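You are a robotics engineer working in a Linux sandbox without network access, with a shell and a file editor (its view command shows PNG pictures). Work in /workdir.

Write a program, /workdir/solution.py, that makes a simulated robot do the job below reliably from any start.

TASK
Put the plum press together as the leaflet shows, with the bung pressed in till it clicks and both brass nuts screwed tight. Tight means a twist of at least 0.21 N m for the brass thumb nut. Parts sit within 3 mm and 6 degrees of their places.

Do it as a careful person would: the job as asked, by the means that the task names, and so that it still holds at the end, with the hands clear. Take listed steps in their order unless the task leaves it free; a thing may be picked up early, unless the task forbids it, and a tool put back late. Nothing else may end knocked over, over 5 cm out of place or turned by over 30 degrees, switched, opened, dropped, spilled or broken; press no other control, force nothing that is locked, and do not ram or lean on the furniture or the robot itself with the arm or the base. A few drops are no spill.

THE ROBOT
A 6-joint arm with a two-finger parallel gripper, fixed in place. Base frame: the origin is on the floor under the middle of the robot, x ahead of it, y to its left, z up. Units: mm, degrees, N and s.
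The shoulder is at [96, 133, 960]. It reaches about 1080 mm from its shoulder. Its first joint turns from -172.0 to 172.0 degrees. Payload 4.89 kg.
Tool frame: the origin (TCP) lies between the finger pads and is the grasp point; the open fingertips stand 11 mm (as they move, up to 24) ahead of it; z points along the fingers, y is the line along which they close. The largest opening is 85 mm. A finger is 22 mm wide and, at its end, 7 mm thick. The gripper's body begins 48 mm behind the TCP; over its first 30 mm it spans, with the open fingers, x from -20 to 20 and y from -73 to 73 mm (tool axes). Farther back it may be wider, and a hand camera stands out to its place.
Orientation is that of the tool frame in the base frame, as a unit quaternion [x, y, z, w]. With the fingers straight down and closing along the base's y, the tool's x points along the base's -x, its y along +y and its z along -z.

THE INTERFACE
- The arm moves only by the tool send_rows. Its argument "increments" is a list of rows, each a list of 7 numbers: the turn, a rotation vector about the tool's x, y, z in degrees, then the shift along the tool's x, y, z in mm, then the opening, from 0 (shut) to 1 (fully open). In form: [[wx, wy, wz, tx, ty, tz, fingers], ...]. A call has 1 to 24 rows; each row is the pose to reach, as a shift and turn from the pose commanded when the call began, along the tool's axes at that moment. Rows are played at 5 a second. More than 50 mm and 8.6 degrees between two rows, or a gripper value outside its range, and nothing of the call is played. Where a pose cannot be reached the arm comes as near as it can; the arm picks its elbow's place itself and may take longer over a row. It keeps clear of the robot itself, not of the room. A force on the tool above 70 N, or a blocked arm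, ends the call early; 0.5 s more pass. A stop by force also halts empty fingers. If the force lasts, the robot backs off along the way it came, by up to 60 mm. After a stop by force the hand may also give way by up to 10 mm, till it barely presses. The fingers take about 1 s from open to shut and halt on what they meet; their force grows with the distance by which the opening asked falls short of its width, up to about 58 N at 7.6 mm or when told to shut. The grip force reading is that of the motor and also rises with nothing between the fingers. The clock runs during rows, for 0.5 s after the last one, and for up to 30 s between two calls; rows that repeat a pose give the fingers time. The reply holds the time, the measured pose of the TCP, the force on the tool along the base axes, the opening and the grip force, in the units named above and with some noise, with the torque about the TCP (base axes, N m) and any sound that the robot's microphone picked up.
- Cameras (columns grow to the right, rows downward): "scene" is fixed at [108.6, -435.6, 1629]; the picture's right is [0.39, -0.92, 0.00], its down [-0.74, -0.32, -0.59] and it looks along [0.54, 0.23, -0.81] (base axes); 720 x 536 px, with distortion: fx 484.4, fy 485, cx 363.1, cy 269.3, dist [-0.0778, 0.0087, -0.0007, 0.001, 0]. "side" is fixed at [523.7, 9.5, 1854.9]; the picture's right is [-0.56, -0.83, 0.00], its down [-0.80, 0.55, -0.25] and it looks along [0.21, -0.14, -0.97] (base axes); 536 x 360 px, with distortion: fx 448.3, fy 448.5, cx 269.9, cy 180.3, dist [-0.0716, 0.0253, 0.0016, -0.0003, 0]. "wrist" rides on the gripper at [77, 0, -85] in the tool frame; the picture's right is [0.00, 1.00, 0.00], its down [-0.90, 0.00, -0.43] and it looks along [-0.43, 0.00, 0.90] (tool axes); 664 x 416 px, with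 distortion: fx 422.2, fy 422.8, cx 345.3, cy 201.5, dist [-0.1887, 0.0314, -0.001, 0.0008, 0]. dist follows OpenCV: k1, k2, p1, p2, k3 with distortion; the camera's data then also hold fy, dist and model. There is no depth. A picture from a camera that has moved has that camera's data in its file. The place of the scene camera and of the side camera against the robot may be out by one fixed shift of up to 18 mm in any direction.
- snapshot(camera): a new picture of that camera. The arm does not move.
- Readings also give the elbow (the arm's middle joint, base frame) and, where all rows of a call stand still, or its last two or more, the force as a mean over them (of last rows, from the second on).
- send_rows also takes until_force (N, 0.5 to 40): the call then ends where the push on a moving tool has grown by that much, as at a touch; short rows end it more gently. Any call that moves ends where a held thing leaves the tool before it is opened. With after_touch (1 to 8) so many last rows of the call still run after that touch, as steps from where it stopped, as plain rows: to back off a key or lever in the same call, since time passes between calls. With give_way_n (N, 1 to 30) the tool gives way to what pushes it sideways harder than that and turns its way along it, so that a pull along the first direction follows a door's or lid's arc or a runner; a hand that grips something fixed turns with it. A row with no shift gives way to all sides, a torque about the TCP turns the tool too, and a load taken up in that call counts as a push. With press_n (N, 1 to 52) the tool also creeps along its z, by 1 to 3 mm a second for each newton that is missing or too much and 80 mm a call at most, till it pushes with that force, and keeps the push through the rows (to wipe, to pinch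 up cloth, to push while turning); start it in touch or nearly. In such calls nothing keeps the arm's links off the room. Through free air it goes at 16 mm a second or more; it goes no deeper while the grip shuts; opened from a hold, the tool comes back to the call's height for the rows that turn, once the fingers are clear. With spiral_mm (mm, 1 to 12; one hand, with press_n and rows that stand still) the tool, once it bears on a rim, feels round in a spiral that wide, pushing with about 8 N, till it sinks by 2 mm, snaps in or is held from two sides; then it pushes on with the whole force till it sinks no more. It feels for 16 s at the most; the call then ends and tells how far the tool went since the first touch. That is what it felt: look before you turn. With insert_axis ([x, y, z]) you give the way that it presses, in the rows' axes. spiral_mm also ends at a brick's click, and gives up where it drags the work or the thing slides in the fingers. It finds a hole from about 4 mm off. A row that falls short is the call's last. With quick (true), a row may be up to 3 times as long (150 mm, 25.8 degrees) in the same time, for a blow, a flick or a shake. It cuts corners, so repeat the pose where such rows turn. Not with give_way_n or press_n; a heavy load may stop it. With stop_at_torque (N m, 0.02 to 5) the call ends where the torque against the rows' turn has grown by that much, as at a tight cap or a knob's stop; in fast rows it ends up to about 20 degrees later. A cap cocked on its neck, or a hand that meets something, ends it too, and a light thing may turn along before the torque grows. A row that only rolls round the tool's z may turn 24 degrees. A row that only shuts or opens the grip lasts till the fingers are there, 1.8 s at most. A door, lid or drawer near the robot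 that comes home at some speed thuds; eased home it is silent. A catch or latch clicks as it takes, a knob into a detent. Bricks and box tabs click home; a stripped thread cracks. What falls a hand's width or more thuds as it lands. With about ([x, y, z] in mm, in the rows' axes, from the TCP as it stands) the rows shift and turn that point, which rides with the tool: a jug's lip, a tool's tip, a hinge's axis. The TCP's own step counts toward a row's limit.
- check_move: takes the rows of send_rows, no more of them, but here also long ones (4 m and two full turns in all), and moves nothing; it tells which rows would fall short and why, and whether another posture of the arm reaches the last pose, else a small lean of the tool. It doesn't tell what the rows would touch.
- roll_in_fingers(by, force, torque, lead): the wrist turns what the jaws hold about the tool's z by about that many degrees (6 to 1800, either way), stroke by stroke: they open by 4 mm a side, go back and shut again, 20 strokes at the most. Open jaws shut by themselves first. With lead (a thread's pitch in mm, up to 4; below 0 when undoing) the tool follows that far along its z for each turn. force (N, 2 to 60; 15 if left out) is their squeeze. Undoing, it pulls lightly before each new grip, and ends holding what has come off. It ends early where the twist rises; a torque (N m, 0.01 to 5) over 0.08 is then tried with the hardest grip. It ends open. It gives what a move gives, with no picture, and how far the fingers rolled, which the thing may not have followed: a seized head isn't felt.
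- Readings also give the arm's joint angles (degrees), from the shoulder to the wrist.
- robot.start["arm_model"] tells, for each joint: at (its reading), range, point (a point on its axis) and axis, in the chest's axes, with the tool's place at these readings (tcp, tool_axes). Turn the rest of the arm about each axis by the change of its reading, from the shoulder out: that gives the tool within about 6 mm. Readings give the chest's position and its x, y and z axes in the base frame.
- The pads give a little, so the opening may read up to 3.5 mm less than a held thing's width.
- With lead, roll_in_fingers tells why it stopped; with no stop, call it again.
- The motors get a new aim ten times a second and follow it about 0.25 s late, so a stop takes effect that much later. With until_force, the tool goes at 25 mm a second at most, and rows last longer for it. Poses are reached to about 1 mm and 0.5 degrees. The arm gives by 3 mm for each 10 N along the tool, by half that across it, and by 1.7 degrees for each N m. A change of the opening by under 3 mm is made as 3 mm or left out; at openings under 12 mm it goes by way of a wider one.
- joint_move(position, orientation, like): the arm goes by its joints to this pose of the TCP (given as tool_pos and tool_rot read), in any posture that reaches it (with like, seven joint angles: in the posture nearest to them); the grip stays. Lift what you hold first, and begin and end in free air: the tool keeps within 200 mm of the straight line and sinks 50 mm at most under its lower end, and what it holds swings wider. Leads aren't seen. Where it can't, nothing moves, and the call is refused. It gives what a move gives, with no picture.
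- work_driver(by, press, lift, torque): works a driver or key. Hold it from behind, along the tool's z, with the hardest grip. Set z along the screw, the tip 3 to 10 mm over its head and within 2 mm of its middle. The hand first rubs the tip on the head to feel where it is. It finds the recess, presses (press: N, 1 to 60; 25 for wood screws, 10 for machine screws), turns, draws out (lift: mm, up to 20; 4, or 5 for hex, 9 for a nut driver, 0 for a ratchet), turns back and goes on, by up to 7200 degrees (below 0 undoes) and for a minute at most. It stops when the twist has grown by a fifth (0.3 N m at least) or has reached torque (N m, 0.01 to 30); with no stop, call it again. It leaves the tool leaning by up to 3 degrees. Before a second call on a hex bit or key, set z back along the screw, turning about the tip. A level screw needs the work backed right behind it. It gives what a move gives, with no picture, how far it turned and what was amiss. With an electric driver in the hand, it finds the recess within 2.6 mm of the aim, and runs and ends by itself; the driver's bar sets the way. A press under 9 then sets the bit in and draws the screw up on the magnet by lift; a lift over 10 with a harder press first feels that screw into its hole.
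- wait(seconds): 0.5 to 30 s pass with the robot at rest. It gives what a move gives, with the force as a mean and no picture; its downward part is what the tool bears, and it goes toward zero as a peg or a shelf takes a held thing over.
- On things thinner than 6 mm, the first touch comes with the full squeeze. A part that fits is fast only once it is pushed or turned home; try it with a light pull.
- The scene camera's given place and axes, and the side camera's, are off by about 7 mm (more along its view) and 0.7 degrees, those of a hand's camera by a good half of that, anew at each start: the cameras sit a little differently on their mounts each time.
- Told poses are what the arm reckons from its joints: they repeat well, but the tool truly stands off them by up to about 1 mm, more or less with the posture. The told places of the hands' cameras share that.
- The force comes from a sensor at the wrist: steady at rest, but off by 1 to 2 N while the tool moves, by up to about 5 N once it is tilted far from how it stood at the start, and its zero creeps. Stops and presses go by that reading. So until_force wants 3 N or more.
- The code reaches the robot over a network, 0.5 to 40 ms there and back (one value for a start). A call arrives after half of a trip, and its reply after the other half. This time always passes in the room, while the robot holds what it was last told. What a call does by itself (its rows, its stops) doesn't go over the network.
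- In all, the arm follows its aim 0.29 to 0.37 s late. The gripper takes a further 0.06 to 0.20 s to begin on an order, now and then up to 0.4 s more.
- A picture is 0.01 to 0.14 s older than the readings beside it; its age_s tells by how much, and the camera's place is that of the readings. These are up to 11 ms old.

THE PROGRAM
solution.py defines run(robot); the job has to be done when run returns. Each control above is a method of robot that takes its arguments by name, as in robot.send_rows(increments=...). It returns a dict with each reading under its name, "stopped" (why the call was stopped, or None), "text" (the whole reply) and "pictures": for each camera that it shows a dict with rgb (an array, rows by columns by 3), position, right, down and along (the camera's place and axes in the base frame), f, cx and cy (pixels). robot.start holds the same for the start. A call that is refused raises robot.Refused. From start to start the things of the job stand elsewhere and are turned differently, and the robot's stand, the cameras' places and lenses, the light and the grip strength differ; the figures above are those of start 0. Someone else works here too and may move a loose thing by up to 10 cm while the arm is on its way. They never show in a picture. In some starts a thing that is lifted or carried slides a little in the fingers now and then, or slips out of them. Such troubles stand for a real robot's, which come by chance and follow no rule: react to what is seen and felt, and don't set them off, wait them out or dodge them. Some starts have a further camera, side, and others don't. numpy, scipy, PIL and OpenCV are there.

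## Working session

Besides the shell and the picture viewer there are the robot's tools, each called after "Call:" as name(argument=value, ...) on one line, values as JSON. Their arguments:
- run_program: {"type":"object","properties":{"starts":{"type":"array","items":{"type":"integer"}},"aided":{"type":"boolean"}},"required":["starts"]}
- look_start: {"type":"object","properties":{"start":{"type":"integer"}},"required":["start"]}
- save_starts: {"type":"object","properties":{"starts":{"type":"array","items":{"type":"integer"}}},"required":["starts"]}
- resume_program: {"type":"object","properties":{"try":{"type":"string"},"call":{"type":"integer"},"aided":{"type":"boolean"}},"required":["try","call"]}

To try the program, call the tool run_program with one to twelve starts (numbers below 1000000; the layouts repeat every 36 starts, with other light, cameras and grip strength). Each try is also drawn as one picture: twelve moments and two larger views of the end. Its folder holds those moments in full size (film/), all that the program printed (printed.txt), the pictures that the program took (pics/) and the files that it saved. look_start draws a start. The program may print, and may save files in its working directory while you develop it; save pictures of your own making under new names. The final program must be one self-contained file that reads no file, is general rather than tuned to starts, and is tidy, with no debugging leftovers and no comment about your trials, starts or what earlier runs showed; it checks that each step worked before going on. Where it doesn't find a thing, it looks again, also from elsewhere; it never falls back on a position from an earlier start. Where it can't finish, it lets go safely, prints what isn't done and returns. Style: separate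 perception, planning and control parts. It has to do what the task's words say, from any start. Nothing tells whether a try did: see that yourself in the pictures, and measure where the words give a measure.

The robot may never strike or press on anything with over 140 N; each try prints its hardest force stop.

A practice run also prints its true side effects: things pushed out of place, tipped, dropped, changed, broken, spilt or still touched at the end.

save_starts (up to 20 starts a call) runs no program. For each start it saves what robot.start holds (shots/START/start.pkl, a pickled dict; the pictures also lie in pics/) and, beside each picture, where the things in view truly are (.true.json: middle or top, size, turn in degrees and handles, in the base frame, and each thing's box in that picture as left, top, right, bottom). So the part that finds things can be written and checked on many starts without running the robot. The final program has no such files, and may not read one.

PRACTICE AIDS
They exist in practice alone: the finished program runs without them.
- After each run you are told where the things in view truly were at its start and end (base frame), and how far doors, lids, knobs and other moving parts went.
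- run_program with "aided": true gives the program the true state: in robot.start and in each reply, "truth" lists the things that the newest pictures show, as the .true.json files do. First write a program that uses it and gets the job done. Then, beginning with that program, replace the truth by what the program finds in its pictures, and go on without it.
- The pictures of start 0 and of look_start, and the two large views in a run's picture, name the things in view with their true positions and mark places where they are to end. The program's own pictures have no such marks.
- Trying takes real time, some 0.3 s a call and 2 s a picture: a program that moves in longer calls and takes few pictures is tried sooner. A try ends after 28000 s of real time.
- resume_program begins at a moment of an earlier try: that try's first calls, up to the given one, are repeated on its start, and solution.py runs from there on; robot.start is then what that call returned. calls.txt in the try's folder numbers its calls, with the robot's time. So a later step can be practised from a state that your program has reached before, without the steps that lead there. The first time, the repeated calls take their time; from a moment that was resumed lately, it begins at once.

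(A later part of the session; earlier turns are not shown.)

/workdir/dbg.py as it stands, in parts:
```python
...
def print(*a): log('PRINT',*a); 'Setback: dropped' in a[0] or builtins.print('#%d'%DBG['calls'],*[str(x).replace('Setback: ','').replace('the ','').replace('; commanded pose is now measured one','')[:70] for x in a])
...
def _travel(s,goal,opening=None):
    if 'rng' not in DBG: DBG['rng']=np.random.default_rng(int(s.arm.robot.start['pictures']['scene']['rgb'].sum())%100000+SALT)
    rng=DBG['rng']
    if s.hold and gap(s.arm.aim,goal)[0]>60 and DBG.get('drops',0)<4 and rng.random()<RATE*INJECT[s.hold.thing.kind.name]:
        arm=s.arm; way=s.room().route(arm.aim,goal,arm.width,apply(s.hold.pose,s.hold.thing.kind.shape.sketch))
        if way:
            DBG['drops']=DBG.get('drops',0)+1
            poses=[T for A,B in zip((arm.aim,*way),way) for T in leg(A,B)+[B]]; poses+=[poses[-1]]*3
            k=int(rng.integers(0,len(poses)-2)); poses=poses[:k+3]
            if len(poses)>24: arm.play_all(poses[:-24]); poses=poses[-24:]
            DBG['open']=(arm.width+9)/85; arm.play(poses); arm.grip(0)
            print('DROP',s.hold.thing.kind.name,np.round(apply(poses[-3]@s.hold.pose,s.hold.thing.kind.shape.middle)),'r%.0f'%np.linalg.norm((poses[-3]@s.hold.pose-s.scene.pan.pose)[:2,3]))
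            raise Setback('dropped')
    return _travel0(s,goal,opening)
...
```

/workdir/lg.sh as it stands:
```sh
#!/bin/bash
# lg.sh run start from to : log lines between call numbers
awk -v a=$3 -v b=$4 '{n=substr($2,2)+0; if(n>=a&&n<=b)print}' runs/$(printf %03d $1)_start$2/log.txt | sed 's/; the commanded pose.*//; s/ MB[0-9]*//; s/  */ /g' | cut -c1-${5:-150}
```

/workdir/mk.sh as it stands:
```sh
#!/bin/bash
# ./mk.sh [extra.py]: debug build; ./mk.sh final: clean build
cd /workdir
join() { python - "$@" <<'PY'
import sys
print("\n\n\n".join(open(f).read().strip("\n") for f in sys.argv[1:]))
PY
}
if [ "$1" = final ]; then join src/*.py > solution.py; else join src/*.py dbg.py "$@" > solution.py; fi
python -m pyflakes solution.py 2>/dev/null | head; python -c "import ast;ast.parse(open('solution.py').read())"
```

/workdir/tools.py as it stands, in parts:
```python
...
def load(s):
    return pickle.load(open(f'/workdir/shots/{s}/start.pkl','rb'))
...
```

Call:
resume_program(try="019_start29", call=379)

```text
start 29: the program ran to its end; ended at 958 s after 75 calls; force stops 0; side effects: none; picture: runs/023_start29/film.png
truly, at the start (base frame, mm): plum press pan middle [581.0, -298.0, 823.0], turned -32.0 degrees; press stave middle [699.0, -62.0, 786.0], turned -133.0 degrees; press stave middle [661.0, -102.0, 786.0], turned -133.0 degrees; press stave middle [735.0, -96.0, 786.0], turned -133.0 degrees; press stave middle [698.0, -136.0, 786.0], turned -133.0 degrees; press stave middle [772.0, -130.0, 786.0], turned -133.0 degrees; press stave middle [734.0, -170.0, 786.0], turned -133.0 degrees; press stave middle [808.0, -164.0, 786.0], turned -133.0 degrees; press stave middle [771.0, -204.0, 786.0], turned -133.0 degrees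; press stave middle [845.0, -198.0, 786.0], turned -133.0 degrees; press stave middle [807.0, -239.0, 786.0], turned -133.0 degrees; press hoop middle [945.0, -42.0, 763.0], turned -158.0 degrees; press piston middle [740.0, 2.0, 797.0], turned -6.0 degrees; press yoke middle [439.0, -537.0, 812.0], turned -135.0 degrees; press handle middle [386.0, -484.0, 764.0], turned -135.0 degrees; brass thumb nut middle [385.0, -314.0, 748.0], turned 133.0 degrees
truly, at the end (base frame, mm): plum press pan middle [581.0, -298.0, 823.0], turned -32.0 degrees; press stave middle [634.0, -264.0, 800.0], turned 112.0 degrees; press stave middle [615.0, -243.0, 800.0], turned 148.0 degrees; press stave middle [634.0, -293.0, 801.0], turned 76.0 degrees; press stave middle [587.0, -236.0, 800.0], turned -176.0 degrees; press stave middle [562.0, -248.0, 801.0], turned -140.0 degrees; press stave middle [619.0, -317.0, 801.0], turned -140.0 degrees; press stave middle [545.0, -272.0, 800.0], turned 76.0 degrees; press stave middle [594.0, -330.0, 800.0], turned -176.0 degrees; press stave middle [547.0, -301.0, 800.0], turned 112.0 degrees; press stave middle [566.0, -322.0, 800.0], turned 148.0 degrees; press hoop middle [591.0, -282.0, 838.0], turned 160.0 degrees; press piston middle [740.0, 2.0, 797.0], turned -6.0 degrees; press yoke middle [439.0, -537.0, 812.0], turned -135.0 degrees; press handle middle [386.0, -484.0, 764.0], turned -135.0 degrees; brass thumb nut middle [385.0, -314.0, 748.0], turned 133.0 degrees
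END  958.0 #454 CPU 28 MB159 fitted 12
```

```bash
cd /workdir; d=$(ls -d runs/*_start29 | tail -1); sed 's/; the commanded pose.*//; s/ MB[0-9]*//; s/  */ /g' $d/log.txt | grep -v "check stave" | cut -c1-160 | head -50
```

```text
 824.9 #385 cand hoop v 381,383,385 (0.65 n1075 608.4 -264.1 814.5 y41 t56) (0.25 n974 604.7 -268.5 804.2 y31 t42) (0.22 n1120 612.2 -256.6 821.4 y36 t61) 5.4s
 824.9 #385 PLAN hoop [ 613. -259. 819.] t56 rest [ 750. -134. 765.] w17 lean 49/18 acc 0.0/0.1 12s
 847.1 #388 check hoop v 388 0.75 n501 [ 0. 0.1 -0. 0. -0. 0.2]
 852.6 #391 grip w 16.8 F [-0.3 0.6 1.2]
 858.9 #394 held hoop v 394 0.75 n481 [-0.7 0.1 -0.7 -0.7 -0.1 1.1] w16.8
 862.3 #397 held hoop v 397 0.76 n490 [ 0.1 -0. 0.1 -0.1 0.1 0.1] w16.8
 865.2 #399 touch [-0.1 -0.3 3.1] F [ 1. -0.6 1.3]
 881.0 #409 cand hoop v 404,406,409 (0.67 n1126 749.6 -134.0 756.5 y30 t0) (0.18 n1197 747.8 -136.0 774.6 y44 t20) (0.16 n1201 749.7 -131.5 774.5 y-87 t20) 3.0s
 894.3 #415 pan v 411,413,415 0.55 n2306 [-0.2 0. ] 0.1
 915.4 #427 PLAN hoop [ 750. -134. 765.] t0 final [ 590. -283. 838.] w17 lean 0/0 acc 0.0/0.0 1s
 925.6 #431 check hoop v 431 0.80 n585 [ 0.1 -0.1 -0.3 0.2 -0. -0.1]
 930.9 #434 grip w 16.8 F [0.3 1. 0.7]
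 936.3 #437 held hoop v 437 0.69 n571 [-0.6 -0.8 0.1 0.2 -0.3 -0.2] w16.8
 936.3 #437 pan v 437 0.53 n689 [ 0.1 -0. ] -0.3
 940.0 #440 held hoop v 440 0.72 n572 [-0.1 -0. 0.1 0.1 0. 0.1] w16.8
 940.0 #440 pan v 440 0.54 n754 [ 0.3 -0. ] -0.1
 946.9 #446 check hoop v 446 0.75 n572 [ 0.3 0.3 -0.4 -0. -0.1 0. ]
 956.0 #453 pan v 449,451,453 0.55 n2558 [-0.2 -0.1] 0.0
 956.0 #453 check hoop v 449,451,453 0.66 n1004 [ 0.1 0.4 -0.7 0. 0. 0.1]
```

View /workdir/tmp/a.png

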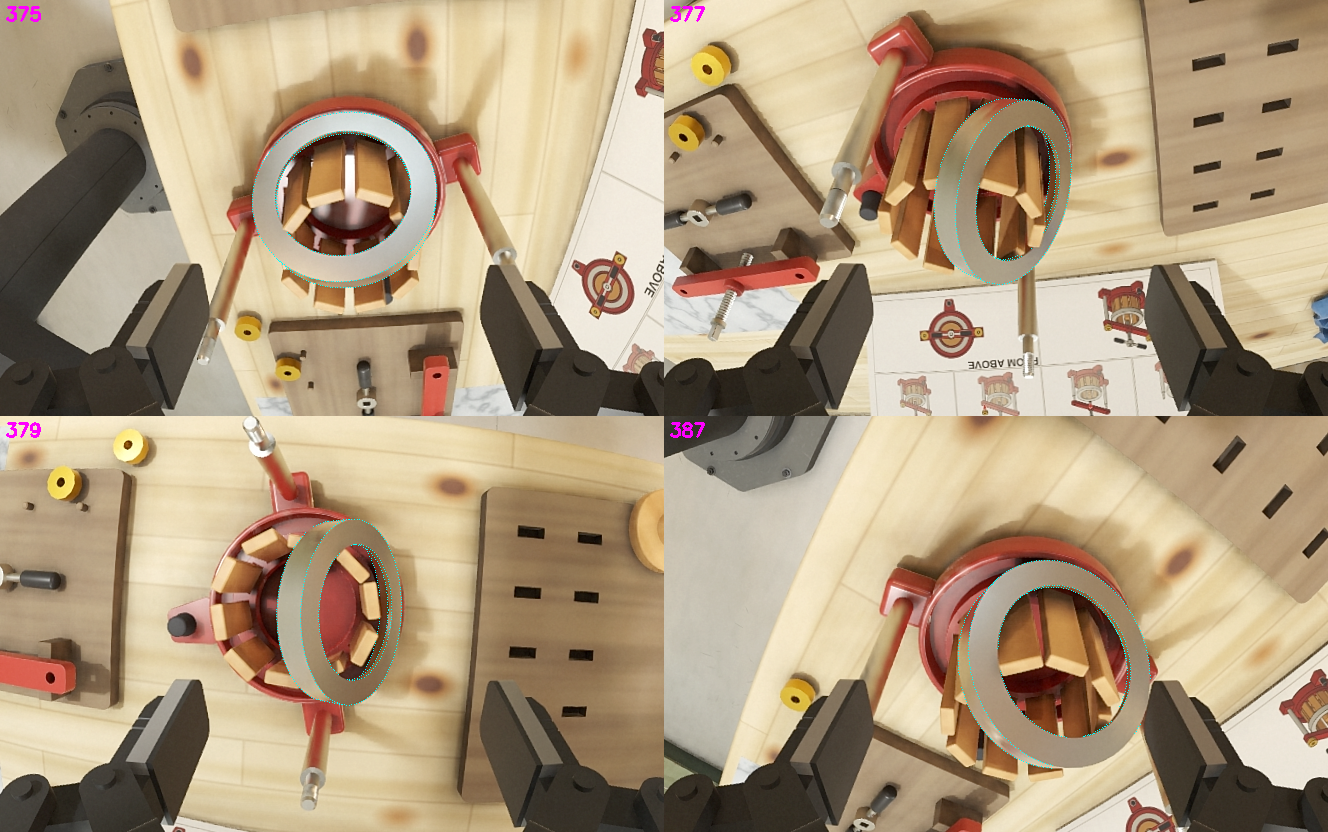

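```bash
cd /workdir; sed -i "s/^INJECT=.*/INJECT=dict(bung=.25,stave=.13,hoop=.3,piston=.3,yoke=.3,nut=.2,handle=.3)/; s/DBG.get('drops',0)<4/DBG.get('drops',0)<6/" dbg.py; ./mk.sh
```

```text
(no output)
```

Call:
run_program(starts=[2,12,13,14,15,16,17,18])

```text
start 2: the program ran to its end; ended at 2431 s after 1128 calls; force stops 0; side effects: none; picture: runs/024_start2/film.png
truly, at the start (base frame, mm): plum press pan middle [717.0, -204.0, 823.0], turned -141.0 degrees; press stave middle [785.0, 78.0, 786.0], turned -135.0 degrees; press stave middle [746.0, 39.0, 786.0], turned -135.0 degrees; press stave middle [820.0, 42.0, 786.0], turned -135.0 degrees; press stave middle [781.0, 4.0, 786.0], turned -135.0 degrees; press stave middle [856.0, 7.0, 786.0], turned -135.0 degrees; press stave middle [817.0, -32.0, 786.0], turned -135.0 degrees; press stave middle [891.0, -28.0, 786.0], turned -135.0 degrees; press stave middle [852.0, -67.0, 786.0], turned -135.0 degrees; press stave middle [926.0, -64.0, 786.0], turned -135.0 degrees; press stave middle [887.0, -103.0, 786.0], turned -135.0 degrees; press hoop middle [1069.0, 38.0, 758.0], turned -143.0 degrees; press piston middle [880.0, 207.0, 797.0], turned -59.0 degrees; press yoke middle [509.0, -396.0, 812.0], turned -135.0 degrees; press handle middle [459.0, -359.0, 764.0], turned 49.0 degrees; brass thumb nut middle [411.0, -264.0, 764.0], turned -160.0 degrees
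truly, at the end (base frame, mm): plum press pan middle [717.0, -204.0, 823.0], turned -140.0 degrees; press stave middle [772.0, -200.0, 800.0], turned 111.0 degrees; press stave middle [753.0, -178.0, 800.0], turned 147.0 degrees; press stave middle [774.0, -230.0, 800.0], turned 76.0 degrees; press stave middle [726.0, -171.0, 800.0], turned -177.0 degrees; press stave middle [758.0, -253.0, 800.0], turned -140.0 degrees; press stave middle [699.0, -181.0, 800.0], turned -140.0 degrees; press stave middle [731.0, -264.0, 800.0], turned -178.0 degrees; press stave middle [683.0, -206.0, 800.0], turned 74.0 degrees; press stave middle [685.0, -235.0, 800.0], turned 110.0 degrees; press stave middle [703.0, -257.0, 800.0], turned 147.0 degrees; press hoop middle [728.0, -219.0, 837.0], turned 128.0 degrees; press piston middle [730.0, -218.0, 799.0], turned -94.0 degrees; press yoke middle [728.0, -218.0, 903.0], turned -140.0 degrees; press handle middle [728.0, -218.0, 947.0], turned -141.0 degrees; brass thumb nut middle [659.0, -275.0, 899.0], turned -153.0 degrees
#73 DROP bung [ 385. -342.  802.] r360
#110 DROP bung [ 436. -304.  892.] r300
#194 bung has slid in fingers, or pan has moved.
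#296 A view is left out: arm fell short of its goal.
#299 A view is left out: arm fell short of its goal.
#361 A view is left out: arm fell short of its goal.
#366 A view is left out: a move was refused: row 16 steps farther than a ro
#604 DROP hoop [1059.   36.  948.] r417
#641 DROP hoop [ 729. -218.  924.] r0
#678 DROP hoop [ 778. -152.  956.] r86
#709 DROP hoop [859. -20. 805.] r236
#934 a move was refused: row 1 steps farther than a row can; nothing moved.
#1081 handle is not where it was.
END 2430.6 #1128 CPU 661 MB314 fitted 17

start 12: the program ran to its end; ended at 989 s after 431 calls; force stops 0; side effects: none; picture: runs/024_start12/film.png
truly, at the start (base frame, mm): plum press pan middle [599.0, -131.0, 823.0], turned -131.0 degrees; press stave middle [749.0, 49.0, 786.0], turned -135.0 degrees; press stave middle [710.0, 10.0, 786.0], turned -135.0 degrees; press stave middle [784.0, 13.0, 786.0], turned -135.0 degrees; press stave middle [745.0, -26.0, 786.0], turned -135.0 degrees; press stave middle [820.0, -22.0, 786.0], turned -135.0 degrees; press stave middle [781.0, -61.0, 786.0], turned -135.0 degrees; press stave middle [855.0, -57.0, 786.0], turned -135.0 degrees; press stave middle [816.0, -96.0, 786.0], turned -135.0 degrees; press stave middle [890.0, -93.0, 786.0], turned -135.0 degrees; press stave middle [851.0, -132.0, 786.0], turned -135.0 degrees; press hoop middle [960.0, 42.0, 764.0], turned 122.0 degrees; press piston middle [788.0, 117.0, 797.0], turned 169.0 degrees; press yoke middle [478.0, -415.0, 812.0], turned -135.0 degrees; press handle middle [425.0, -362.0, 764.0], turned -135.0 degrees; brass thumb nut middle [436.0, -191.0, 748.0], turned 17.0 degrees
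truly, at the end (base frame, mm): plum press pan middle [599.0, -131.0, 823.0], turned -131.0 degrees; press stave middle [749.0, 49.0, 786.0], turned -135.0 degrees; press stave middle [710.0, 10.0, 786.0], turned -135.0 degrees; press stave middle [785.0, 13.0, 786.0], turned -135.0 degrees; press stave middle [746.0, -25.0, 786.0], turned -135.0 degrees; press stave middle [820.0, -22.0, 786.0], turned -135.0 degrees; press stave middle [781.0, -61.0, 786.0], turned -135.0 degrees; press stave middle [855.0, -57.0, 786.0], turned -135.0 degrees; press stave middle [816.0, -96.0, 786.0], turned -135.0 degrees; press stave middle [859.0, 72.0, 760.0], turned 150.0 degrees; press stave middle [852.0, -132.0, 786.0], turned -135.0 degrees; press hoop middle [961.0, 42.0, 764.0], turned 122.0 degrees; press piston middle [788.0, 117.0, 797.0], turned 169.0 degrees; press yoke middle [478.0, -415.0, 812.0], turned -135.0 degrees; press handle middle [425.0, -362.0, 764.0], turned -135.0 degrees; brass thumb nut middle [436.0, -191.0, 748.0], turned 17.0 degrees
#94 arm was stopped: stopped in row 18: held thing left tool.
#110 fingers missed stave.
#126 DROP stave [870. -96. 951.] r264
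#149 DROP stave [934. -63. 857.] r290
#185 DROP stave [873.  41. 875.] r278
#430 Stopped: work makes no headway. Not done: stave, hoop, piston, yoke, n
END  988.9 #431 CPU 363 MB313 fitted 1

start 13: the program ran to its end; ended at 1688 s after 734 calls; force stops 4, the hardest at 526 N; side effects: pressed on work table with the arm or base; picture: runs/024_start13/film.png
truly, at the start (base frame, mm): plum press pan middle [612.0, -219.0, 823.0], turned -138.0 degrees; press stave middle [750.0, -28.0, 786.0], turned -135.0 degrees; press stave middle [711.0, -67.0, 786.0], turned -135.0 degrees; press stave middle [785.0, -64.0, 786.0], turned -135.0 degrees; press stave middle [746.0, -103.0, 786.0], turned -135.0 degrees; press stave middle [820.0, -99.0, 786.0], turned -135.0 degrees; press stave middle [781.0, -138.0, 786.0], turned -135.0 degrees; press stave middle [856.0, -134.0, 786.0], turned -135.0 degrees; press stave middle [817.0, -173.0, 786.0], turned -135.0 degrees; press stave middle [891.0, -170.0, 786.0], turned -135.0 degrees; press stave middle [852.0, -209.0, 786.0], turned -135.0 degrees; press hoop middle [962.0, -56.0, 764.0], turned 138.0 degrees; press piston middle [832.0, 88.0, 797.0], turned -48.0 degrees; press yoke middle [474.0, -502.0, 812.0], turned -135.0 degrees; press handle middle [497.0, -398.0, 764.0], turned -131.0 degrees; brass thumb nut middle [349.0, -342.0, 748.0], turned 151.0 degrees
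truly, at the end (base frame, mm): plum press pan middle [694.0, -272.0, 823.0], turned 146.0 degrees; press stave middle [713.0, -324.0, 800.0], turned 39.0 degrees; press stave middle [855.0, -139.0, 760.0], turned 0.0 degrees; press stave middle [686.0, -333.0, 800.0], turned 2.0 degrees; press stave middle [728.0, -270.0, 801.0], turned 110.0 degrees; press stave middle [640.0, -303.0, 801.0], turned 111.0 degrees; press stave middle [658.0, -326.0, 800.0], turned 146.0 degrees; press stave middle [639.0, -274.0, 801.0], turned 74.0 degrees; press stave middle [710.0, -247.0, 800.0], turned 146.0 degrees; press stave middle [655.0, -250.0, 800.0], turned 39.0 degrees; press stave middle [682.0, -239.0, 800.0], turned 2.0 degrees; press hoop middle [1047.0, -94.0, 764.0], turned 144.0 degrees; press piston middle [835.0, 80.0, 781.0], turned -59.0 degrees; press yoke middle [474.0, -502.0, 812.0], turned -135.0 degrees; press handle middle [497.0, -398.0, 764.0], turned -131.0 degrees; brass thumb nut middle [349.0, -342.0, 748.0], turned 151.0 degrees
#99 DROP bung [ 559. -159.  813.] r98
#241 arm was stopped: stopped in row 4: held thing left tool.
#379 DROP stave [ 672. -142.  975.] r101
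#392 fingers missed stave.
#394 A view is left out: arm was stopped: stopped in row 1: force on tool p
#395 A view is left out: arm was stopped: stopped in row 2: force on tool p
#396 A view is left out: arm was stopped: stopped in row 2: force on tool p
#397 A view is left out: a move was refused: row 1 steps farther than a row
#416 there is no way to move stave.
#671 DROP stave [ 891. -145.  803.] r231
#733 Stopped: work makes no headway. Not done: stave, hoop, piston, yoke, n
END 1687.7 #734 CPU 673 MB314 fitted 10

start 14: the program ran to its end; ended at 1200 s after 582 calls; force stops 0; side effects: none; picture: runs/024_start14/film.png
truly, at the start (base frame, mm): plum press pan middle [606.0, -230.0, 823.0], turned -139.0 degrees; press stave middle [752.0, -20.0, 786.0], turned -137.0 degrees; press stave middle [712.0, -58.0, 786.0], turned -137.0 degrees; press stave middle [786.0, -56.0, 786.0], turned -137.0 degrees; press stave middle [746.0, -94.0, 786.0], turned -137.0 degrees; press stave middle [820.0, -93.0, 786.0], turned -137.0 degrees; press stave middle [780.0, -131.0, 786.0], turned -137.0 degrees; press stave middle [855.0, -129.0, 786.0], turned -137.0 degrees; press stave middle [814.0, -167.0, 786.0], turned -137.0 degrees; press stave middle [889.0, -166.0, 786.0], turned -137.0 degrees; press stave middle [849.0, -204.0, 786.0], turned -137.0 degrees; press hoop middle [977.0, -77.0, 764.0], turned 144.0 degrees; press piston middle [838.0, 88.0, 797.0], turned -124.0 degrees; press yoke middle [474.0, -502.0, 812.0], turned -135.0 degrees; press handle middle [677.0, -373.0, 748.0], turned -127.0 degrees; brass thumb nut middle [404.0, -333.0, 764.0], turned -140.0 degrees
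truly, at the end (base frame, mm): plum press pan middle [606.0, -230.0, 823.0], turned -139.0 degrees; press stave middle [661.0, -225.0, 800.0], turned 113.0 degrees; press stave middle [642.0, -203.0, 800.0], turned 149.0 degrees; press stave middle [647.0, -277.0, 801.0], turned -139.0 degrees; press stave middle [664.0, -254.0, 800.0], turned 77.0 degrees; press stave middle [622.0, -290.0, 800.0], turned -175.0 degrees; press stave middle [587.0, -208.0, 800.0], turned -139.0 degrees; press stave middle [594.0, -284.0, 800.0], turned 149.0 degrees; press stave middle [572.0, -233.0, 800.0], turned 77.0 degrees; press stave middle [614.0, -196.0, 801.0], turned 5.0 degrees; press stave middle [575.0, -262.0, 800.0], turned 113.0 degrees; press hoop middle [618.0, -244.0, 838.0], turned -152.0 degrees; press piston middle [618.0, -244.0, 799.0], turned -158.0 degrees; press yoke middle [618.0, -244.0, 903.0], turned -139.0 degrees; press handle middle [618.0, -244.0, 947.0], turned -139.0 degrees; brass thumb nut middle [686.0, -184.0, 899.0], turned -139.0 degrees
#100 DROP stave [ 633. -243.  916.] r14
#119 DROP stave [ 359. -458.  800.] r311
#351 DROP yoke [ 618. -243.  973.] r0
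#530 DROP handle [ 639. -290.  987.] r52
END 1200.5 #582 CPU 237 MB314 fitted 17

start 15: the program ran to its end; ended at 1327 s after 670 calls; force stops 0; side effects: none; picture: runs/024_start15/film.png
truly, at the start (base frame, mm): plum press pan middle [746.0, -343.0, 823.0], turned 137.0 degrees; press stave middle [795.0, -27.0, 786.0], turned -132.0 degrees; press stave middle [758.0, -67.0, 786.0], turned -132.0 degrees; press stave middle [832.0, -60.0, 786.0], turned -132.0 degrees; press stave middle [795.0, -101.0, 786.0], turned -132.0 degrees; press stave middle [869.0, -94.0, 786.0], turned -132.0 degrees; press stave middle [832.0, -135.0, 786.0], turned -132.0 degrees; press stave middle [906.0, -128.0, 786.0], turned -132.0 degrees; press stave middle [869.0, -168.0, 786.0], turned -132.0 degrees; press stave middle [943.0, -161.0, 786.0], turned -132.0 degrees; press stave middle [906.0, -202.0, 786.0], turned -132.0 degrees; press hoop middle [1077.0, -49.0, 759.0], turned -106.0 degrees; press piston middle [921.0, 79.0, 797.0], turned 138.0 degrees; press yoke middle [544.0, -508.0, 812.0], turned -140.0 degrees; press handle middle [496.0, -451.0, 764.0], turned -140.0 degrees; brass thumb nut middle [574.0, -264.0, 748.0], turned 43.0 degrees
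truly, at the end (base frame, mm): plum press pan middle [746.0, -343.0, 823.0], turned 137.0 degrees; press stave middle [711.0, -314.0, 800.0], turned -152.0 degrees; press stave middle [740.0, -310.0, 801.0], turned 173.0 degrees; press stave middle [780.0, -347.0, 800.0], turned 101.0 degrees; press stave middle [766.0, -322.0, 800.0], turned 137.0 degrees; press stave middle [691.0, -335.0, 800.0], turned 64.0 degrees; press stave middle [776.0, -376.0, 800.0], turned 64.0 degrees; press stave middle [728.0, -402.0, 800.0], turned 172.0 degrees; press stave middle [756.0, -397.0, 800.0], turned -152.0 degrees; press stave middle [701.0, -390.0, 800.0], turned 137.0 degrees; press stave middle [688.0, -364.0, 801.0], turned 100.0 degrees; press hoop middle [735.0, -356.0, 838.0], turned 163.0 degrees; press piston middle [734.0, -357.0, 799.0], turned 124.0 degrees; press yoke middle [733.0, -356.0, 903.0], turned -43.0 degrees; press handle middle [734.0, -356.0, 947.0], turned -43.0 degrees; brass thumb nut middle [668.0, -294.0, 899.0], turned -173.0 degrees
#253 DROP stave [ 740. -309.  901.] r47
#413 DROP nut [ 575. -265.  828.] r183
#471 nut has slipped out.
#596 DROP handle [ 734. -356.  987.] r0
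#612 fingers missed handle.
#625 there is no way to move handle.
END 1326.9 #670 CPU 273 MB313 fitted 17

start 16: the program ran to its end; ended at 2960 s after 1067 calls; force stops 0; side effects: press piston on the floor; picture: runs/024_start16/film.png
truly, at the start (base frame, mm): plum press pan middle [659.0, -354.0, 823.0], turned -124.0 degrees; press stave middle [795.0, -132.0, 786.0], turned -137.0 degrees; press stave middle [755.0, -170.0, 786.0], turned -137.0 degrees; press stave middle [829.0, -168.0, 786.0], turned -137.0 degrees; press stave middle [789.0, -206.0, 786.0], turned -137.0 degrees; press stave middle [863.0, -205.0, 786.0], turned -137.0 degrees; press stave middle [823.0, -242.0, 786.0], turned -137.0 degrees; press stave middle [897.0, -241.0, 786.0], turned -137.0 degrees; press stave middle [857.0, -279.0, 786.0], turned -137.0 degrees; press stave middle [932.0, -277.0, 786.0], turned -137.0 degrees; press stave middle [892.0, -315.0, 786.0], turned -137.0 degrees; press hoop middle [1057.0, -185.0, 760.0], turned -101.0 degrees; press piston middle [849.0, -46.0, 797.0], turned 170.0 degrees; press yoke middle [528.0, -596.0, 812.0], turned -133.0 degrees; press handle middle [473.0, -545.0, 764.0], turned -133.0 degrees; brass thumb nut middle [449.0, -500.0, 764.0], turned -127.0 degrees
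truly, at the end (base frame, mm): plum press pan middle [660.0, -354.0, 823.0], turned -124.0 degrees; press stave middle [711.0, -335.0, 800.0], turned 128.0 degrees; press stave middle [688.0, -320.0, 800.0], turned 164.0 degrees; press stave middle [713.0, -391.0, 800.0], turned 56.0 degrees; press stave middle [721.0, -363.0, 800.0], turned 92.0 degrees; press stave middle [690.0, -408.0, 800.0], turned -160.0 degrees; press stave middle [659.0, -320.0, 800.0], turned -160.0 degrees; press stave middle [661.0, -409.0, 800.0], turned -16.0 degrees; press stave middle [636.0, -338.0, 800.0], turned 56.0 degrees; press stave middle [637.0, -393.0, 800.0], turned 128.0 degrees; press stave middle [628.0, -365.0, 800.0], turned 92.0 degrees; press hoop middle [675.0, -364.0, 837.0], turned -118.0 degrees; press piston middle [426.0, 266.0, 41.0], turned -75.0 degrees; press yoke middle [528.0, -596.0, 812.0], turned -133.0 degrees; press handle middle [473.0, -545.0, 764.0], turned -133.0 degrees; brass thumb nut middle [449.0, -500.0, 764.0], turned -127.0 degrees
#75 DROP bung [ 310. -600.  817.] r434
#328 DROP piston [830. -82. 978.] r323
#556 fingers missed piston.
#744 fingers missed piston.
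#1066 Stopped: a piston is not to be seen. Not done: piston, yoke, nut, hand
END 2960.0 #1067 CPU 1744 MB314 fitted 12

start 17: the program ran to its end; ended at 3314 s after 1198 calls; force stops 0; side effects: press piston on the floor; picture: runs/024_start17/film.png
truly, at the start (base frame, mm): plum press pan middle [757.0, -377.0, 823.0], turned 39.0 degrees; press stave middle [820.0, -99.0, 786.0], turned -135.0 degrees; press stave middle [781.0, -138.0, 786.0], turned -135.0 degrees; press stave middle [856.0, -134.0, 786.0], turned -135.0 degrees; press stave middle [817.0, -173.0, 786.0], turned -135.0 degrees; press stave middle [891.0, -169.0, 786.0], turned -135.0 degrees; press stave middle [852.0, -208.0, 786.0], turned -135.0 degrees; press stave middle [926.0, -205.0, 786.0], turned -135.0 degrees; press stave middle [888.0, -244.0, 786.0], turned -135.0 degrees; press stave middle [962.0, -240.0, 786.0], turned -135.0 degrees; press stave middle [923.0, -279.0, 786.0], turned -135.0 degrees; press hoop middle [1101.0, -135.0, 758.0], turned 139.0 degrees; press piston middle [878.0, -22.0, 797.0], turned 73.0 degrees; press yoke middle [563.0, -554.0, 812.0], turned -129.0 degrees; press handle middle [533.0, -491.0, 764.0], turned -119.0 degrees; brass thumb nut middle [476.0, -465.0, 764.0], turned 140.0 degrees
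truly, at the end (base frame, mm): plum press pan middle [757.0, -377.0, 823.0], turned 39.0 degrees; press stave middle [743.0, -316.0, 800.0], turned -177.0 degrees; press stave middle [771.0, -324.0, 800.0], turned -33.0 degrees; press stave middle [791.0, -375.0, 800.0], turned 75.0 degrees; press stave middle [790.0, -346.0, 800.0], turned 111.0 degrees; press stave middle [775.0, -398.0, 801.0], turned -141.0 degrees; press stave middle [716.0, -327.0, 800.0], turned -141.0 degrees; press stave middle [748.0, -407.0, 801.0], turned -177.0 degrees; press stave middle [700.0, -350.0, 800.0], turned 75.0 degrees; press stave middle [704.0, -378.0, 801.0], turned 111.0 degrees; press stave middle [721.0, -400.0, 801.0], turned -33.0 degrees; press hoop middle [746.0, -363.0, 838.0], turned 107.0 degrees; press piston middle [960.0, -147.0, 24.0], turned 144.0 degrees; press yoke middle [563.0, -554.0, 812.0], turned -129.0 degrees; press handle middle [533.0, -491.0, 764.0], turned -119.0 degrees; brass thumb nut middle [476.0, -465.0, 764.0], turned 140.0 degrees
#69 bung is not where it was.
#257 DROP stave [ 807. -135.  926.] r236
#279 fingers missed stave.
#295 fingers missed stave.
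#310 fingers missed stave.
#326 fingers missed stave.
#342 fingers missed stave.
#357 fingers missed stave.
#473 fingers missed stave.
#507 DROP hoop [ 746. -363.  898.] r0
#665 fingers missed stave.
#788 DROP piston [878. -23. 977.] r365
#1197 Stopped: a piston is not to be seen. Not done: piston, yoke, nut, hand
END 3314.3 #1198 CPU 2002 MB312 fitted 12

start 18: the program ran to its end; ended at 3559 s after 1428 calls; force stops 0; side effects: none; picture: runs/024_start18/film.png
truly, at the start (base frame, mm): plum press pan middle [724.0, -358.0, 823.0], turned 136.0 degrees; press stave middle [771.0, -76.0, 786.0], turned -134.0 degrees; press stave middle [732.0, -115.0, 786.0], turned -134.0 degrees; press stave middle [807.0, -110.0, 786.0], turned -134.0 degrees; press stave middle [768.0, -150.0, 786.0], turned -134.0 degrees; press stave middle [843.0, -145.0, 786.0], turned -134.0 degrees; press stave middle [804.0, -185.0, 786.0], turned -134.0 degrees; press stave middle [878.0, -180.0, 786.0], turned -134.0 degrees; press stave middle [840.0, -220.0, 786.0], turned -134.0 degrees; press stave middle [914.0, -215.0, 786.0], turned -134.0 degrees; press stave middle [876.0, -254.0, 786.0], turned -134.0 degrees; press hoop middle [980.0, -146.0, 764.0], turned 141.0 degrees; press piston middle [855.0, 28.0, 797.0], turned 179.0 degrees; press yoke middle [544.0, -612.0, 812.0], turned -164.0 degrees; press handle middle [505.0, -539.0, 764.0], turned 26.0 degrees; brass thumb nut middle [520.0, -258.0, 748.0], turned 168.0 degrees
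truly, at the end (base frame, mm): plum press pan middle [742.0, -355.0, 823.0], turned 127.0 degrees; press stave middle [765.0, -337.0, 800.0], turned 127.0 degrees; press stave middle [741.0, -321.0, 800.0], turned 163.0 degrees; press stave middle [774.0, -365.0, 800.0], turned 91.0 degrees; press stave middle [689.0, -338.0, 800.0], turned 54.0 degrees; press stave middle [743.0, -410.0, 800.0], turned -161.0 degrees; press stave middle [766.0, -393.0, 800.0], turned 55.0 degrees; press stave middle [713.0, -411.0, 800.0], turned 163.0 degrees; press stave middle [680.0, -366.0, 800.0], turned 91.0 degrees; press stave middle [689.0, -394.0, 800.0], turned 127.0 degrees; press stave middle [838.0, -202.0, 760.0], turned -180.0 degrees; press hoop middle [980.0, -146.0, 764.0], turned 141.0 degrees; press piston middle [855.0, 28.0, 797.0], turned 179.0 degrees; press yoke middle [544.0, -612.0, 812.0], turned -164.0 degrees; press handle middle [505.0, -539.0, 764.0], turned 26.0 degrees; brass thumb nut middle [520.0, -258.0, 748.0], turned 168.0 degrees
#88 arm fell short of its goal.
#121 bung did not click.
#143 bung did not click.
#171 DROP bung [ 532. -443.  862.] r197
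#208 DROP bung [ 572. -375.  917.] r144
#283 bung did not click.
#290 DROP bung [ 564. -417.  980.] r162
#290 bung has slipped out.
#342 bung did not click.
#346 DROP bung [ 773. -306.  877.] r81
#346 bung has slipped out.
#434 DROP stave [ 821. -307.  925.] r111
#475 fingers missed stave.
#550 fingers missed stave.
#630 fingers missed stave.
#646 fingers missed stave.
#661 fingers missed stave.
#677 fingers missed stave.
#693 fingers missed stave.
#732 fingers missed stave.
#791 fingers missed stave.
#823 DROP stave [ 713. -411.  900.] r47
#924 stave is not where it was.
#978 there is no way to move stave.
#1427 Stopped: work makes no headway. Not done: stave, hoop, piston, yoke, n
END 3559.3 #1428 CPU 2967 MB355 fitted 10
```

```bash
cd /workdir; ./lg.sh 24 13 370 420 200 | head -40; sed -n 385,400p runs/024_start13/calls.txt | tr '\n' ';'
```

```text
 741.9 #371 check stave v 371 0.67 n75 [-0.4 0.2 0.3 -0.1 -0.1 -0. ]
 741.9 #371 PLAN stave [710. -67. 786.] t0 final [ 648. -191. 800.] w8 lean 6/6 acc 0.0/0.0 1s
 747.7 #373 check stave v 373 0.70 n92 [-0.8 -0.3 -0. 0.2 0.1 -0.5]
 752.8 #376 grip w 8.0 F [-0.1 0.6 0.8]
 755.0 #378 ! None ['heard: thud']
 759.7 #379 grip w 0.0 F [-0.1 0.7 0.8]
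 759.7 #379 PRINT DROP stave [ 672. -142. 975.] r101
 759.7 #379 PRINT Setback: dropped.
 769.2 #386 cand stave v 382,384,386 (0.40 n268 672.5 -144.3 742.3 y-90 t26) (0.36 n276 672.3 -149.7 753.6 y-90 t26) (0.26 n260 672.7 -140.3 733.8 y-90 t26) 12.0s
 769.2 #386 PLAN stave [ 672. -163. 781.] t26 rest [ 739. -100. 767.] w8 lean 64/0 acc 1.6/0.0 47s
 806.2 #389 check stave v 389 0.26 n119 [ 4.6 -0.7 0. 0. 0.1 -0.2]
 810.1 #391 touch [-0.1 4.7 1.5] F [-1.3 -1.6 2.9]
 811.0 #392 PRINT Setback: the fingers missed the stave.
 811.0 #393 ! stopped in row 1: the force on the tool passed its limit at 526 N (the readings are from after the stop); the []
 814.0 #394 ! stopped in row 1: the force on the tool passed its limit at 127 N (the readings are from after the stop); the []
 816.5 #394 PRINT A view is left out: the arm was stopped: stopped in row 1: the force on the tool passed its limit at 127 N (the readings are from after the stop)
 816.5 #395 ! stopped in row 2: the force on the tool passed its limit at 185 N (the readings are from after the stop); the []
 817.5 #395 PRINT A view is left out: the arm was stopped: stopped in row 2: the force on the tool passed its limit at 185 N (the readings are from after the stop)
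 817.5 #396 ! stopped in row 2: the force on the tool passed its limit at 158 N (the readings are from after the stop); the []
 818.6 #396 PRINT A view is left out: the arm was stopped: stopped in row 2: the force on the tool passed its limit at 158 N (the readings are from after the stop)
 818.6 #396 cand stave v 0.0s
 818.6 #397 PRINT A view is left out: a move was refused: row 1 steps farther than a row can; nothing moved.
 832.1 #404 check rack v 400,402,404 0.08 n675 [-6. 5.4 -0. -0. -0. 0.4]
 832.1 #404 cand rack v 400,402,404 (0.25 n282 971.6 -123.5 740.0 y58 t0) (0.13 n497 733.8 -41.7 740.0 y45 t0) (0.13 n316 933.6 -99.6 740.0 y58 t0) 1.5s
 832.1 #404 check tray v 400,402,404 0.57 n585 [-0.7 0.5 -0. 0. -0. 0. ]
 832.1 #404 cand stave v 400,402,404 (0.53 n125 708.3 -246.3 758.4 y-30 t1) (0.37 n121 719.5 -274.4 746.1 y97 t2) (0.41 n77 653.8 -249.9 778.3 y38 t0) 50.9s
 871.9 #410 cand stave v 406,408,410 (0.44 n207 709.3 -247.4 757.3 y-33 t0) (0.40 n229 709.4 -247.3 769.9 y-33 t1) (0.26 n183 707.3 -250.8 740.5 y121 t1) 5.8s
 886.4 #416 pan v 412,414,416 0.05 n2318 [ 2.1 -0.8] -1.2
 886.4 #416 pan v 412,414,416 0.43 n2127 [ 59. -54.7] -75.3
 886.4 #416 pan v 412,414,416 0.37 n2169 [ 59.1 -54.6] 104.7
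 886.4 #416 pan v 412,414,416 0.32 n2157 [ 59. -54.7] -147.3
 886.4 #416 pan v 412,414,416 0.31 n2143 [ 59. -54.7] -3.4
 886.4 #416 pan v 412,414,416 0.32 n2162 [ 59. -54.6] -111.4
 886.4 #416 pan v 412,414,416 0.32 n2115 [ 59.1 -54.6] 176.7
 886.4 #416 pan v 412,414,416 0.30 n2210 [ 59. -54.6] 140.5
 886.4 #416 pan v 412,414,416 0.30 n2214 [ 59.1 -54.7] 68.6
 886.4 #416 check stave v 412,414,416 0.60 n84 [ 0.1 -0.1 -0.6 0.1 -0.2 0.3]
 886.4 #416 check stave v 412,414,416 0.62 n100 [ 0.4 0.1 -0.2 -0.2 0.5 -0.8]
 886.4 #416 check stave v 412,414,416 0.62 n81 [ 0.1 0.2 -0.5 -0. -0.5 -0.2]
 886.4 #416 check stave v 412,414,416 0.67 n95 [-0.1 -0.1 -0.2 0.2 -0.3 -0.2]
385 769.2 s send_rows;386 769.3 s snapshot;387 801.1 s send_rows;388 806.2 s send_rows;389 806.3 s snapshot;390 807.2 s send_rows;391 810.1 s send_rows;392 811.0 s send_rows;393 814.0 s send_rows;394 816.5 s send_rows;395 817.5 s send_rows;396 818.6 s send_rows;397 824.3 s send_rows;398 825.2 s send_rows;399 825.2 s snapshot;400 827.7 s send_rows;
```

```bash
cd /workdir; cp solution.py tmp/solution_024.py; cat > solution.py <<'E'
def run(robot):
    r=robot.start; print(r['text'][-900:])
    robot.snapshot(camera='scene'); robot.snapshot(camera='wrist')
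    r=robot.send_rows(increments=[[0,0,0,0,0,0,r['gripper_width']/85]]); print(r['text'][-900:])
    r=robot.send_rows(increments=[[0,0,0,0,0,0,1.0]]); print(r['text'][-900:])
    robot.snapshot(camera='scene'); robot.snapshot(camera='wrist')
E
python - <<'E'
import pickle,numpy as np
np.set_printoptions(precision=2,suppress=True)
for x in pickle.load(open('/workdir/runs/024_start13/meta.pkl','rb'))['meta']:
    if x['call'] in (386,389,399,400): print(x['call'],x['width']); print(x['tool'][:3])
E
```

```text
386 84.8
[[  -0.65    0.64    0.41  588.6 ]
 [   0.54    0.77   -0.35 -105.9 ]
 [  -0.54   -0.     -0.84  878.  ]]
389 13.2
[[  -0.02   -1.     -0.    671.6 ]
 [  -0.44    0.01   -0.9  -104.9 ]
 [   0.9    -0.02   -0.44  810.2 ]]
400 85.2
[[   0.47    0.87   -0.18  782.6 ]
 [   0.81   -0.5    -0.3    28.9 ]
 [  -0.35   -0.01   -0.94 1020.  ]]
```

Call:
resume_program(try="024_start13", call=392)

```text
start 13: the program ran to its end; ended at 815 s after 6 calls; force stops 1, the hardest at 521 N; side effects: pressed on work table with the arm or base; picture: runs/025_start13/film.png
truly, at the start (base frame, mm): plum press pan middle [612.0, -219.0, 823.0], turned -138.0 degrees; press stave middle [750.0, -28.0, 786.0], turned -135.0 degrees; press stave middle [711.0, -67.0, 786.0], turned -135.0 degrees; press stave middle [785.0, -64.0, 786.0], turned -135.0 degrees; press stave middle [746.0, -103.0, 786.0], turned -135.0 degrees; press stave middle [820.0, -99.0, 786.0], turned -135.0 degrees; press stave middle [781.0, -138.0, 786.0], turned -135.0 degrees; press stave middle [856.0, -134.0, 786.0], turned -135.0 degrees; press stave middle [817.0, -173.0, 786.0], turned -135.0 degrees; press stave middle [891.0, -170.0, 786.0], turned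 -135.0 degrees; press stave middle [852.0, -209.0, 786.0], turned -135.0 degrees; press hoop middle [962.0, -56.0, 764.0], turned 138.0 degrees; press piston middle [832.0, 88.0, 797.0], turned -48.0 degrees; press yoke middle [474.0, -502.0, 812.0], turned -135.0 degrees; press handle middle [497.0, -398.0, 764.0], turned -131.0 degrees; brass thumb nut middle [349.0, -342.0, 748.0], turned 151.0 degrees
truly, at the end (base frame, mm): plum press pan middle [651.0, -261.0, 823.0], turned 176.0 degrees; press stave middle [693.0, -296.0, 801.0], turned 68.0 degrees; press stave middle [791.0, -268.0, 744.0], turned 72.0 degrees; press stave middle [675.0, -321.0, 801.0], turned 32.0 degrees; press stave middle [680.0, -243.0, 801.0], turned 140.0 degrees; press stave middle [619.0, -314.0, 801.0], turned 140.0 degrees; press stave middle [646.0, -328.0, 801.0], turned 176.0 degrees; press stave middle [604.0, -290.0, 801.0], turned 104.0 degrees; press stave middle [653.0, -232.0, 800.0], turned 176.0 degrees; press stave middle [608.0, -262.0, 801.0], turned 68.0 degrees; press stave middle [624.0, -238.0, 801.0], turned 32.0 degrees; press hoop middle [1002.0, -59.0, 764.0], turned 145.0 degrees; press piston middle [858.0, 69.0, 797.0], turned -44.0 degrees; press yoke middle [474.0, -502.0, 812.0], turned -135.0 degrees; press handle middle [497.0, -398.0, 764.0], turned -131.0 degrees; brass thumb nut middle [384.0, -401.0, 764.0], turned -36.0 degrees
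t: 811.0
tool_pos: [671.6, -104.4, 810.5]
tool_rot: [-0.593, 0.605, -0.38, -0.372]
force: [-1.1, -2.0, 3.5]
torque: [0.62, -0.1, 0.29]
gripper_width: 13.2
gripper_force: 0.1
joint angles: [-1.9, 47.3, 0.0, 102.9, 154.3, 154.1, -93.4]
elbow: [372.1, -4.0, 1248.1]
joints allow a turn about the tool's z of: [270.0, -80.0]
chest position: [0.2, 0.2, 960.0]
chest axes: [[1.0, 0.0, 0.0], [0.0, 1.0, 0.0], [0.0, 0.0, 1.0]]
t: 811.9
tool_pos: [671.6, -104.5, 810.7]
tool_rot: [-0.594, 0.605, -0.379, -0.371]
force: [-1.2, -2.3, 3.1]
mean force: [-1.17, -2.11, 3.07]
torque: [0.6, -0.11, 0.3]
gripper_width: 13.2
gripper_force: 0.1
joint angles: [-2.0, 47.2, 0.0, 102.8, 154.2, 154.0, -93.5]
elbow: [371.9, -4.1, 1248.9]
joints allow a turn about the tool's z of: [270.0, -80.0]
chest position: [0.2, 0.2, 960.0]
chest axes: [[1.0, 0.0, 0.0], [0.0, 1.0, 0.0], [0.0, 0.0, 1.0]]
t: 814.2
tool_pos: [724.9, -156.8, 793.3]
tool_rot: [-0.388, 0.644, -0.541, -0.377]
force: [219.8, -78.4, 0.2]
mean force: [0.85, -4.88, -5.58]
torque: [-0.73, -2.93, -14.63]
gripper_width: 71.2
gripper_force: 0.0
joint angles: [-4.5, 63.2, 0.0, 86.7, 154.8, 172.4, -71.2]
elbow: [438.0, -22.1, 1152.1]
joints allow a turn about the tool's z of: [120.0, -80.0]
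chest position: [-3.7, 2.0, 960.0]
chest axes: [[1.0, 0.0004, 0.0041], [-0.0004, 1.0, -0.0022], [-0.0041, 0.0022, 1.0]]
stops so far: 1, the hardest at 521 N
stopped in row 1: the force on the tool passed its limit at 521 N (the readings are from after the stop); the commanded pose is now the measured one
```

```bash
cd /workdir; ./mk.sh; d=$(ls -d runs/*_start13 | tail -1); ls $d/pics; python - <<E
import cv2,glob,numpy as np
fs=sorted(glob.glob('$d/pics/*_scene.png'))[-2:]+sorted(glob.glob('$d/pics/*_wrist.png'))[-2:]
ims=[cv2.resize(cv2.imread(f),(720,536)) if 'scene' in f else cv2.resize(cv2.imread(f),(720,451)) for f in fs]
cv2.imwrite('tmp/a.png',np.vstack([np.hstack(ims[:2]),np.hstack(ims[2:])]))
E
```

```text
434_scene.json
434_scene.png
435_wrist.json
435_wrist.png
438_scene.json
438_scene.png
439_wrist.json
439_wrist.png
```

View /workdir/tmp/a.png

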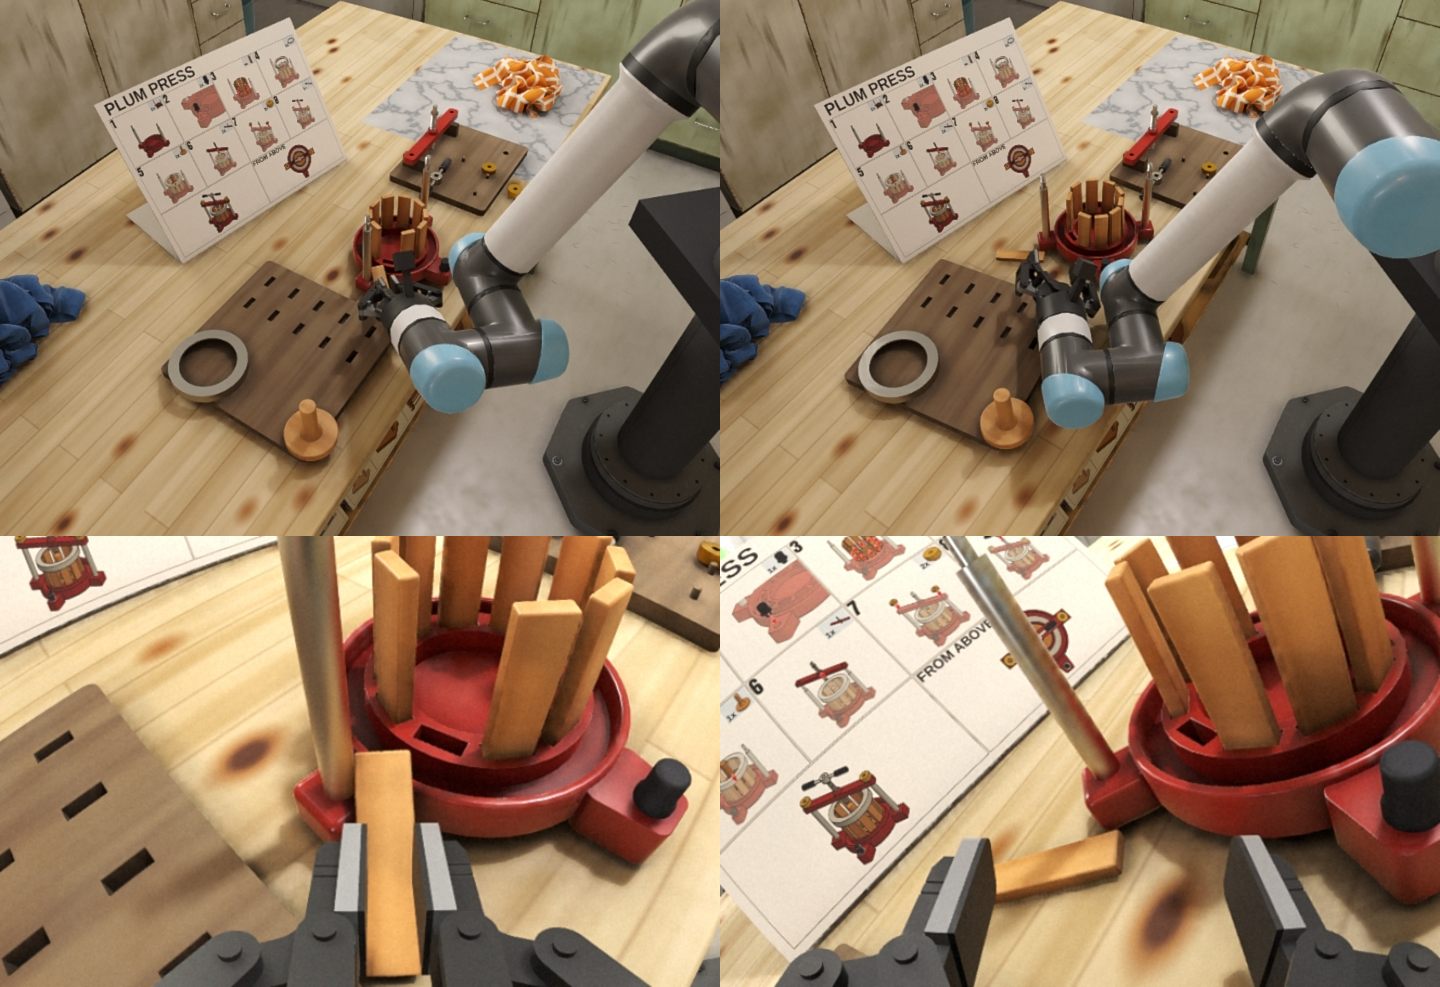

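```bash
cd /workdir; cat > solution.py <<'E'
def run(robot):
    def ck(row):
        r=robot.check_move(increments=[row]); print(row,r['text'][-330:].replace('\n',' | '),[k for k in r])
    for o in (0.15,0.5,0.7,1.0): ck([0,0,0,0,0,0,o])
    ck([0,0,0,0,0,-40,1.0]); ck([0,10,0,0,0,0,1.0]); ck([0,-10,0,0,0,0,1.0]); ck([0,0,40,0,0,0,1.0]);ck([0,0,-40,0,0,0,1.0])
E
```

```text
(no output)
```

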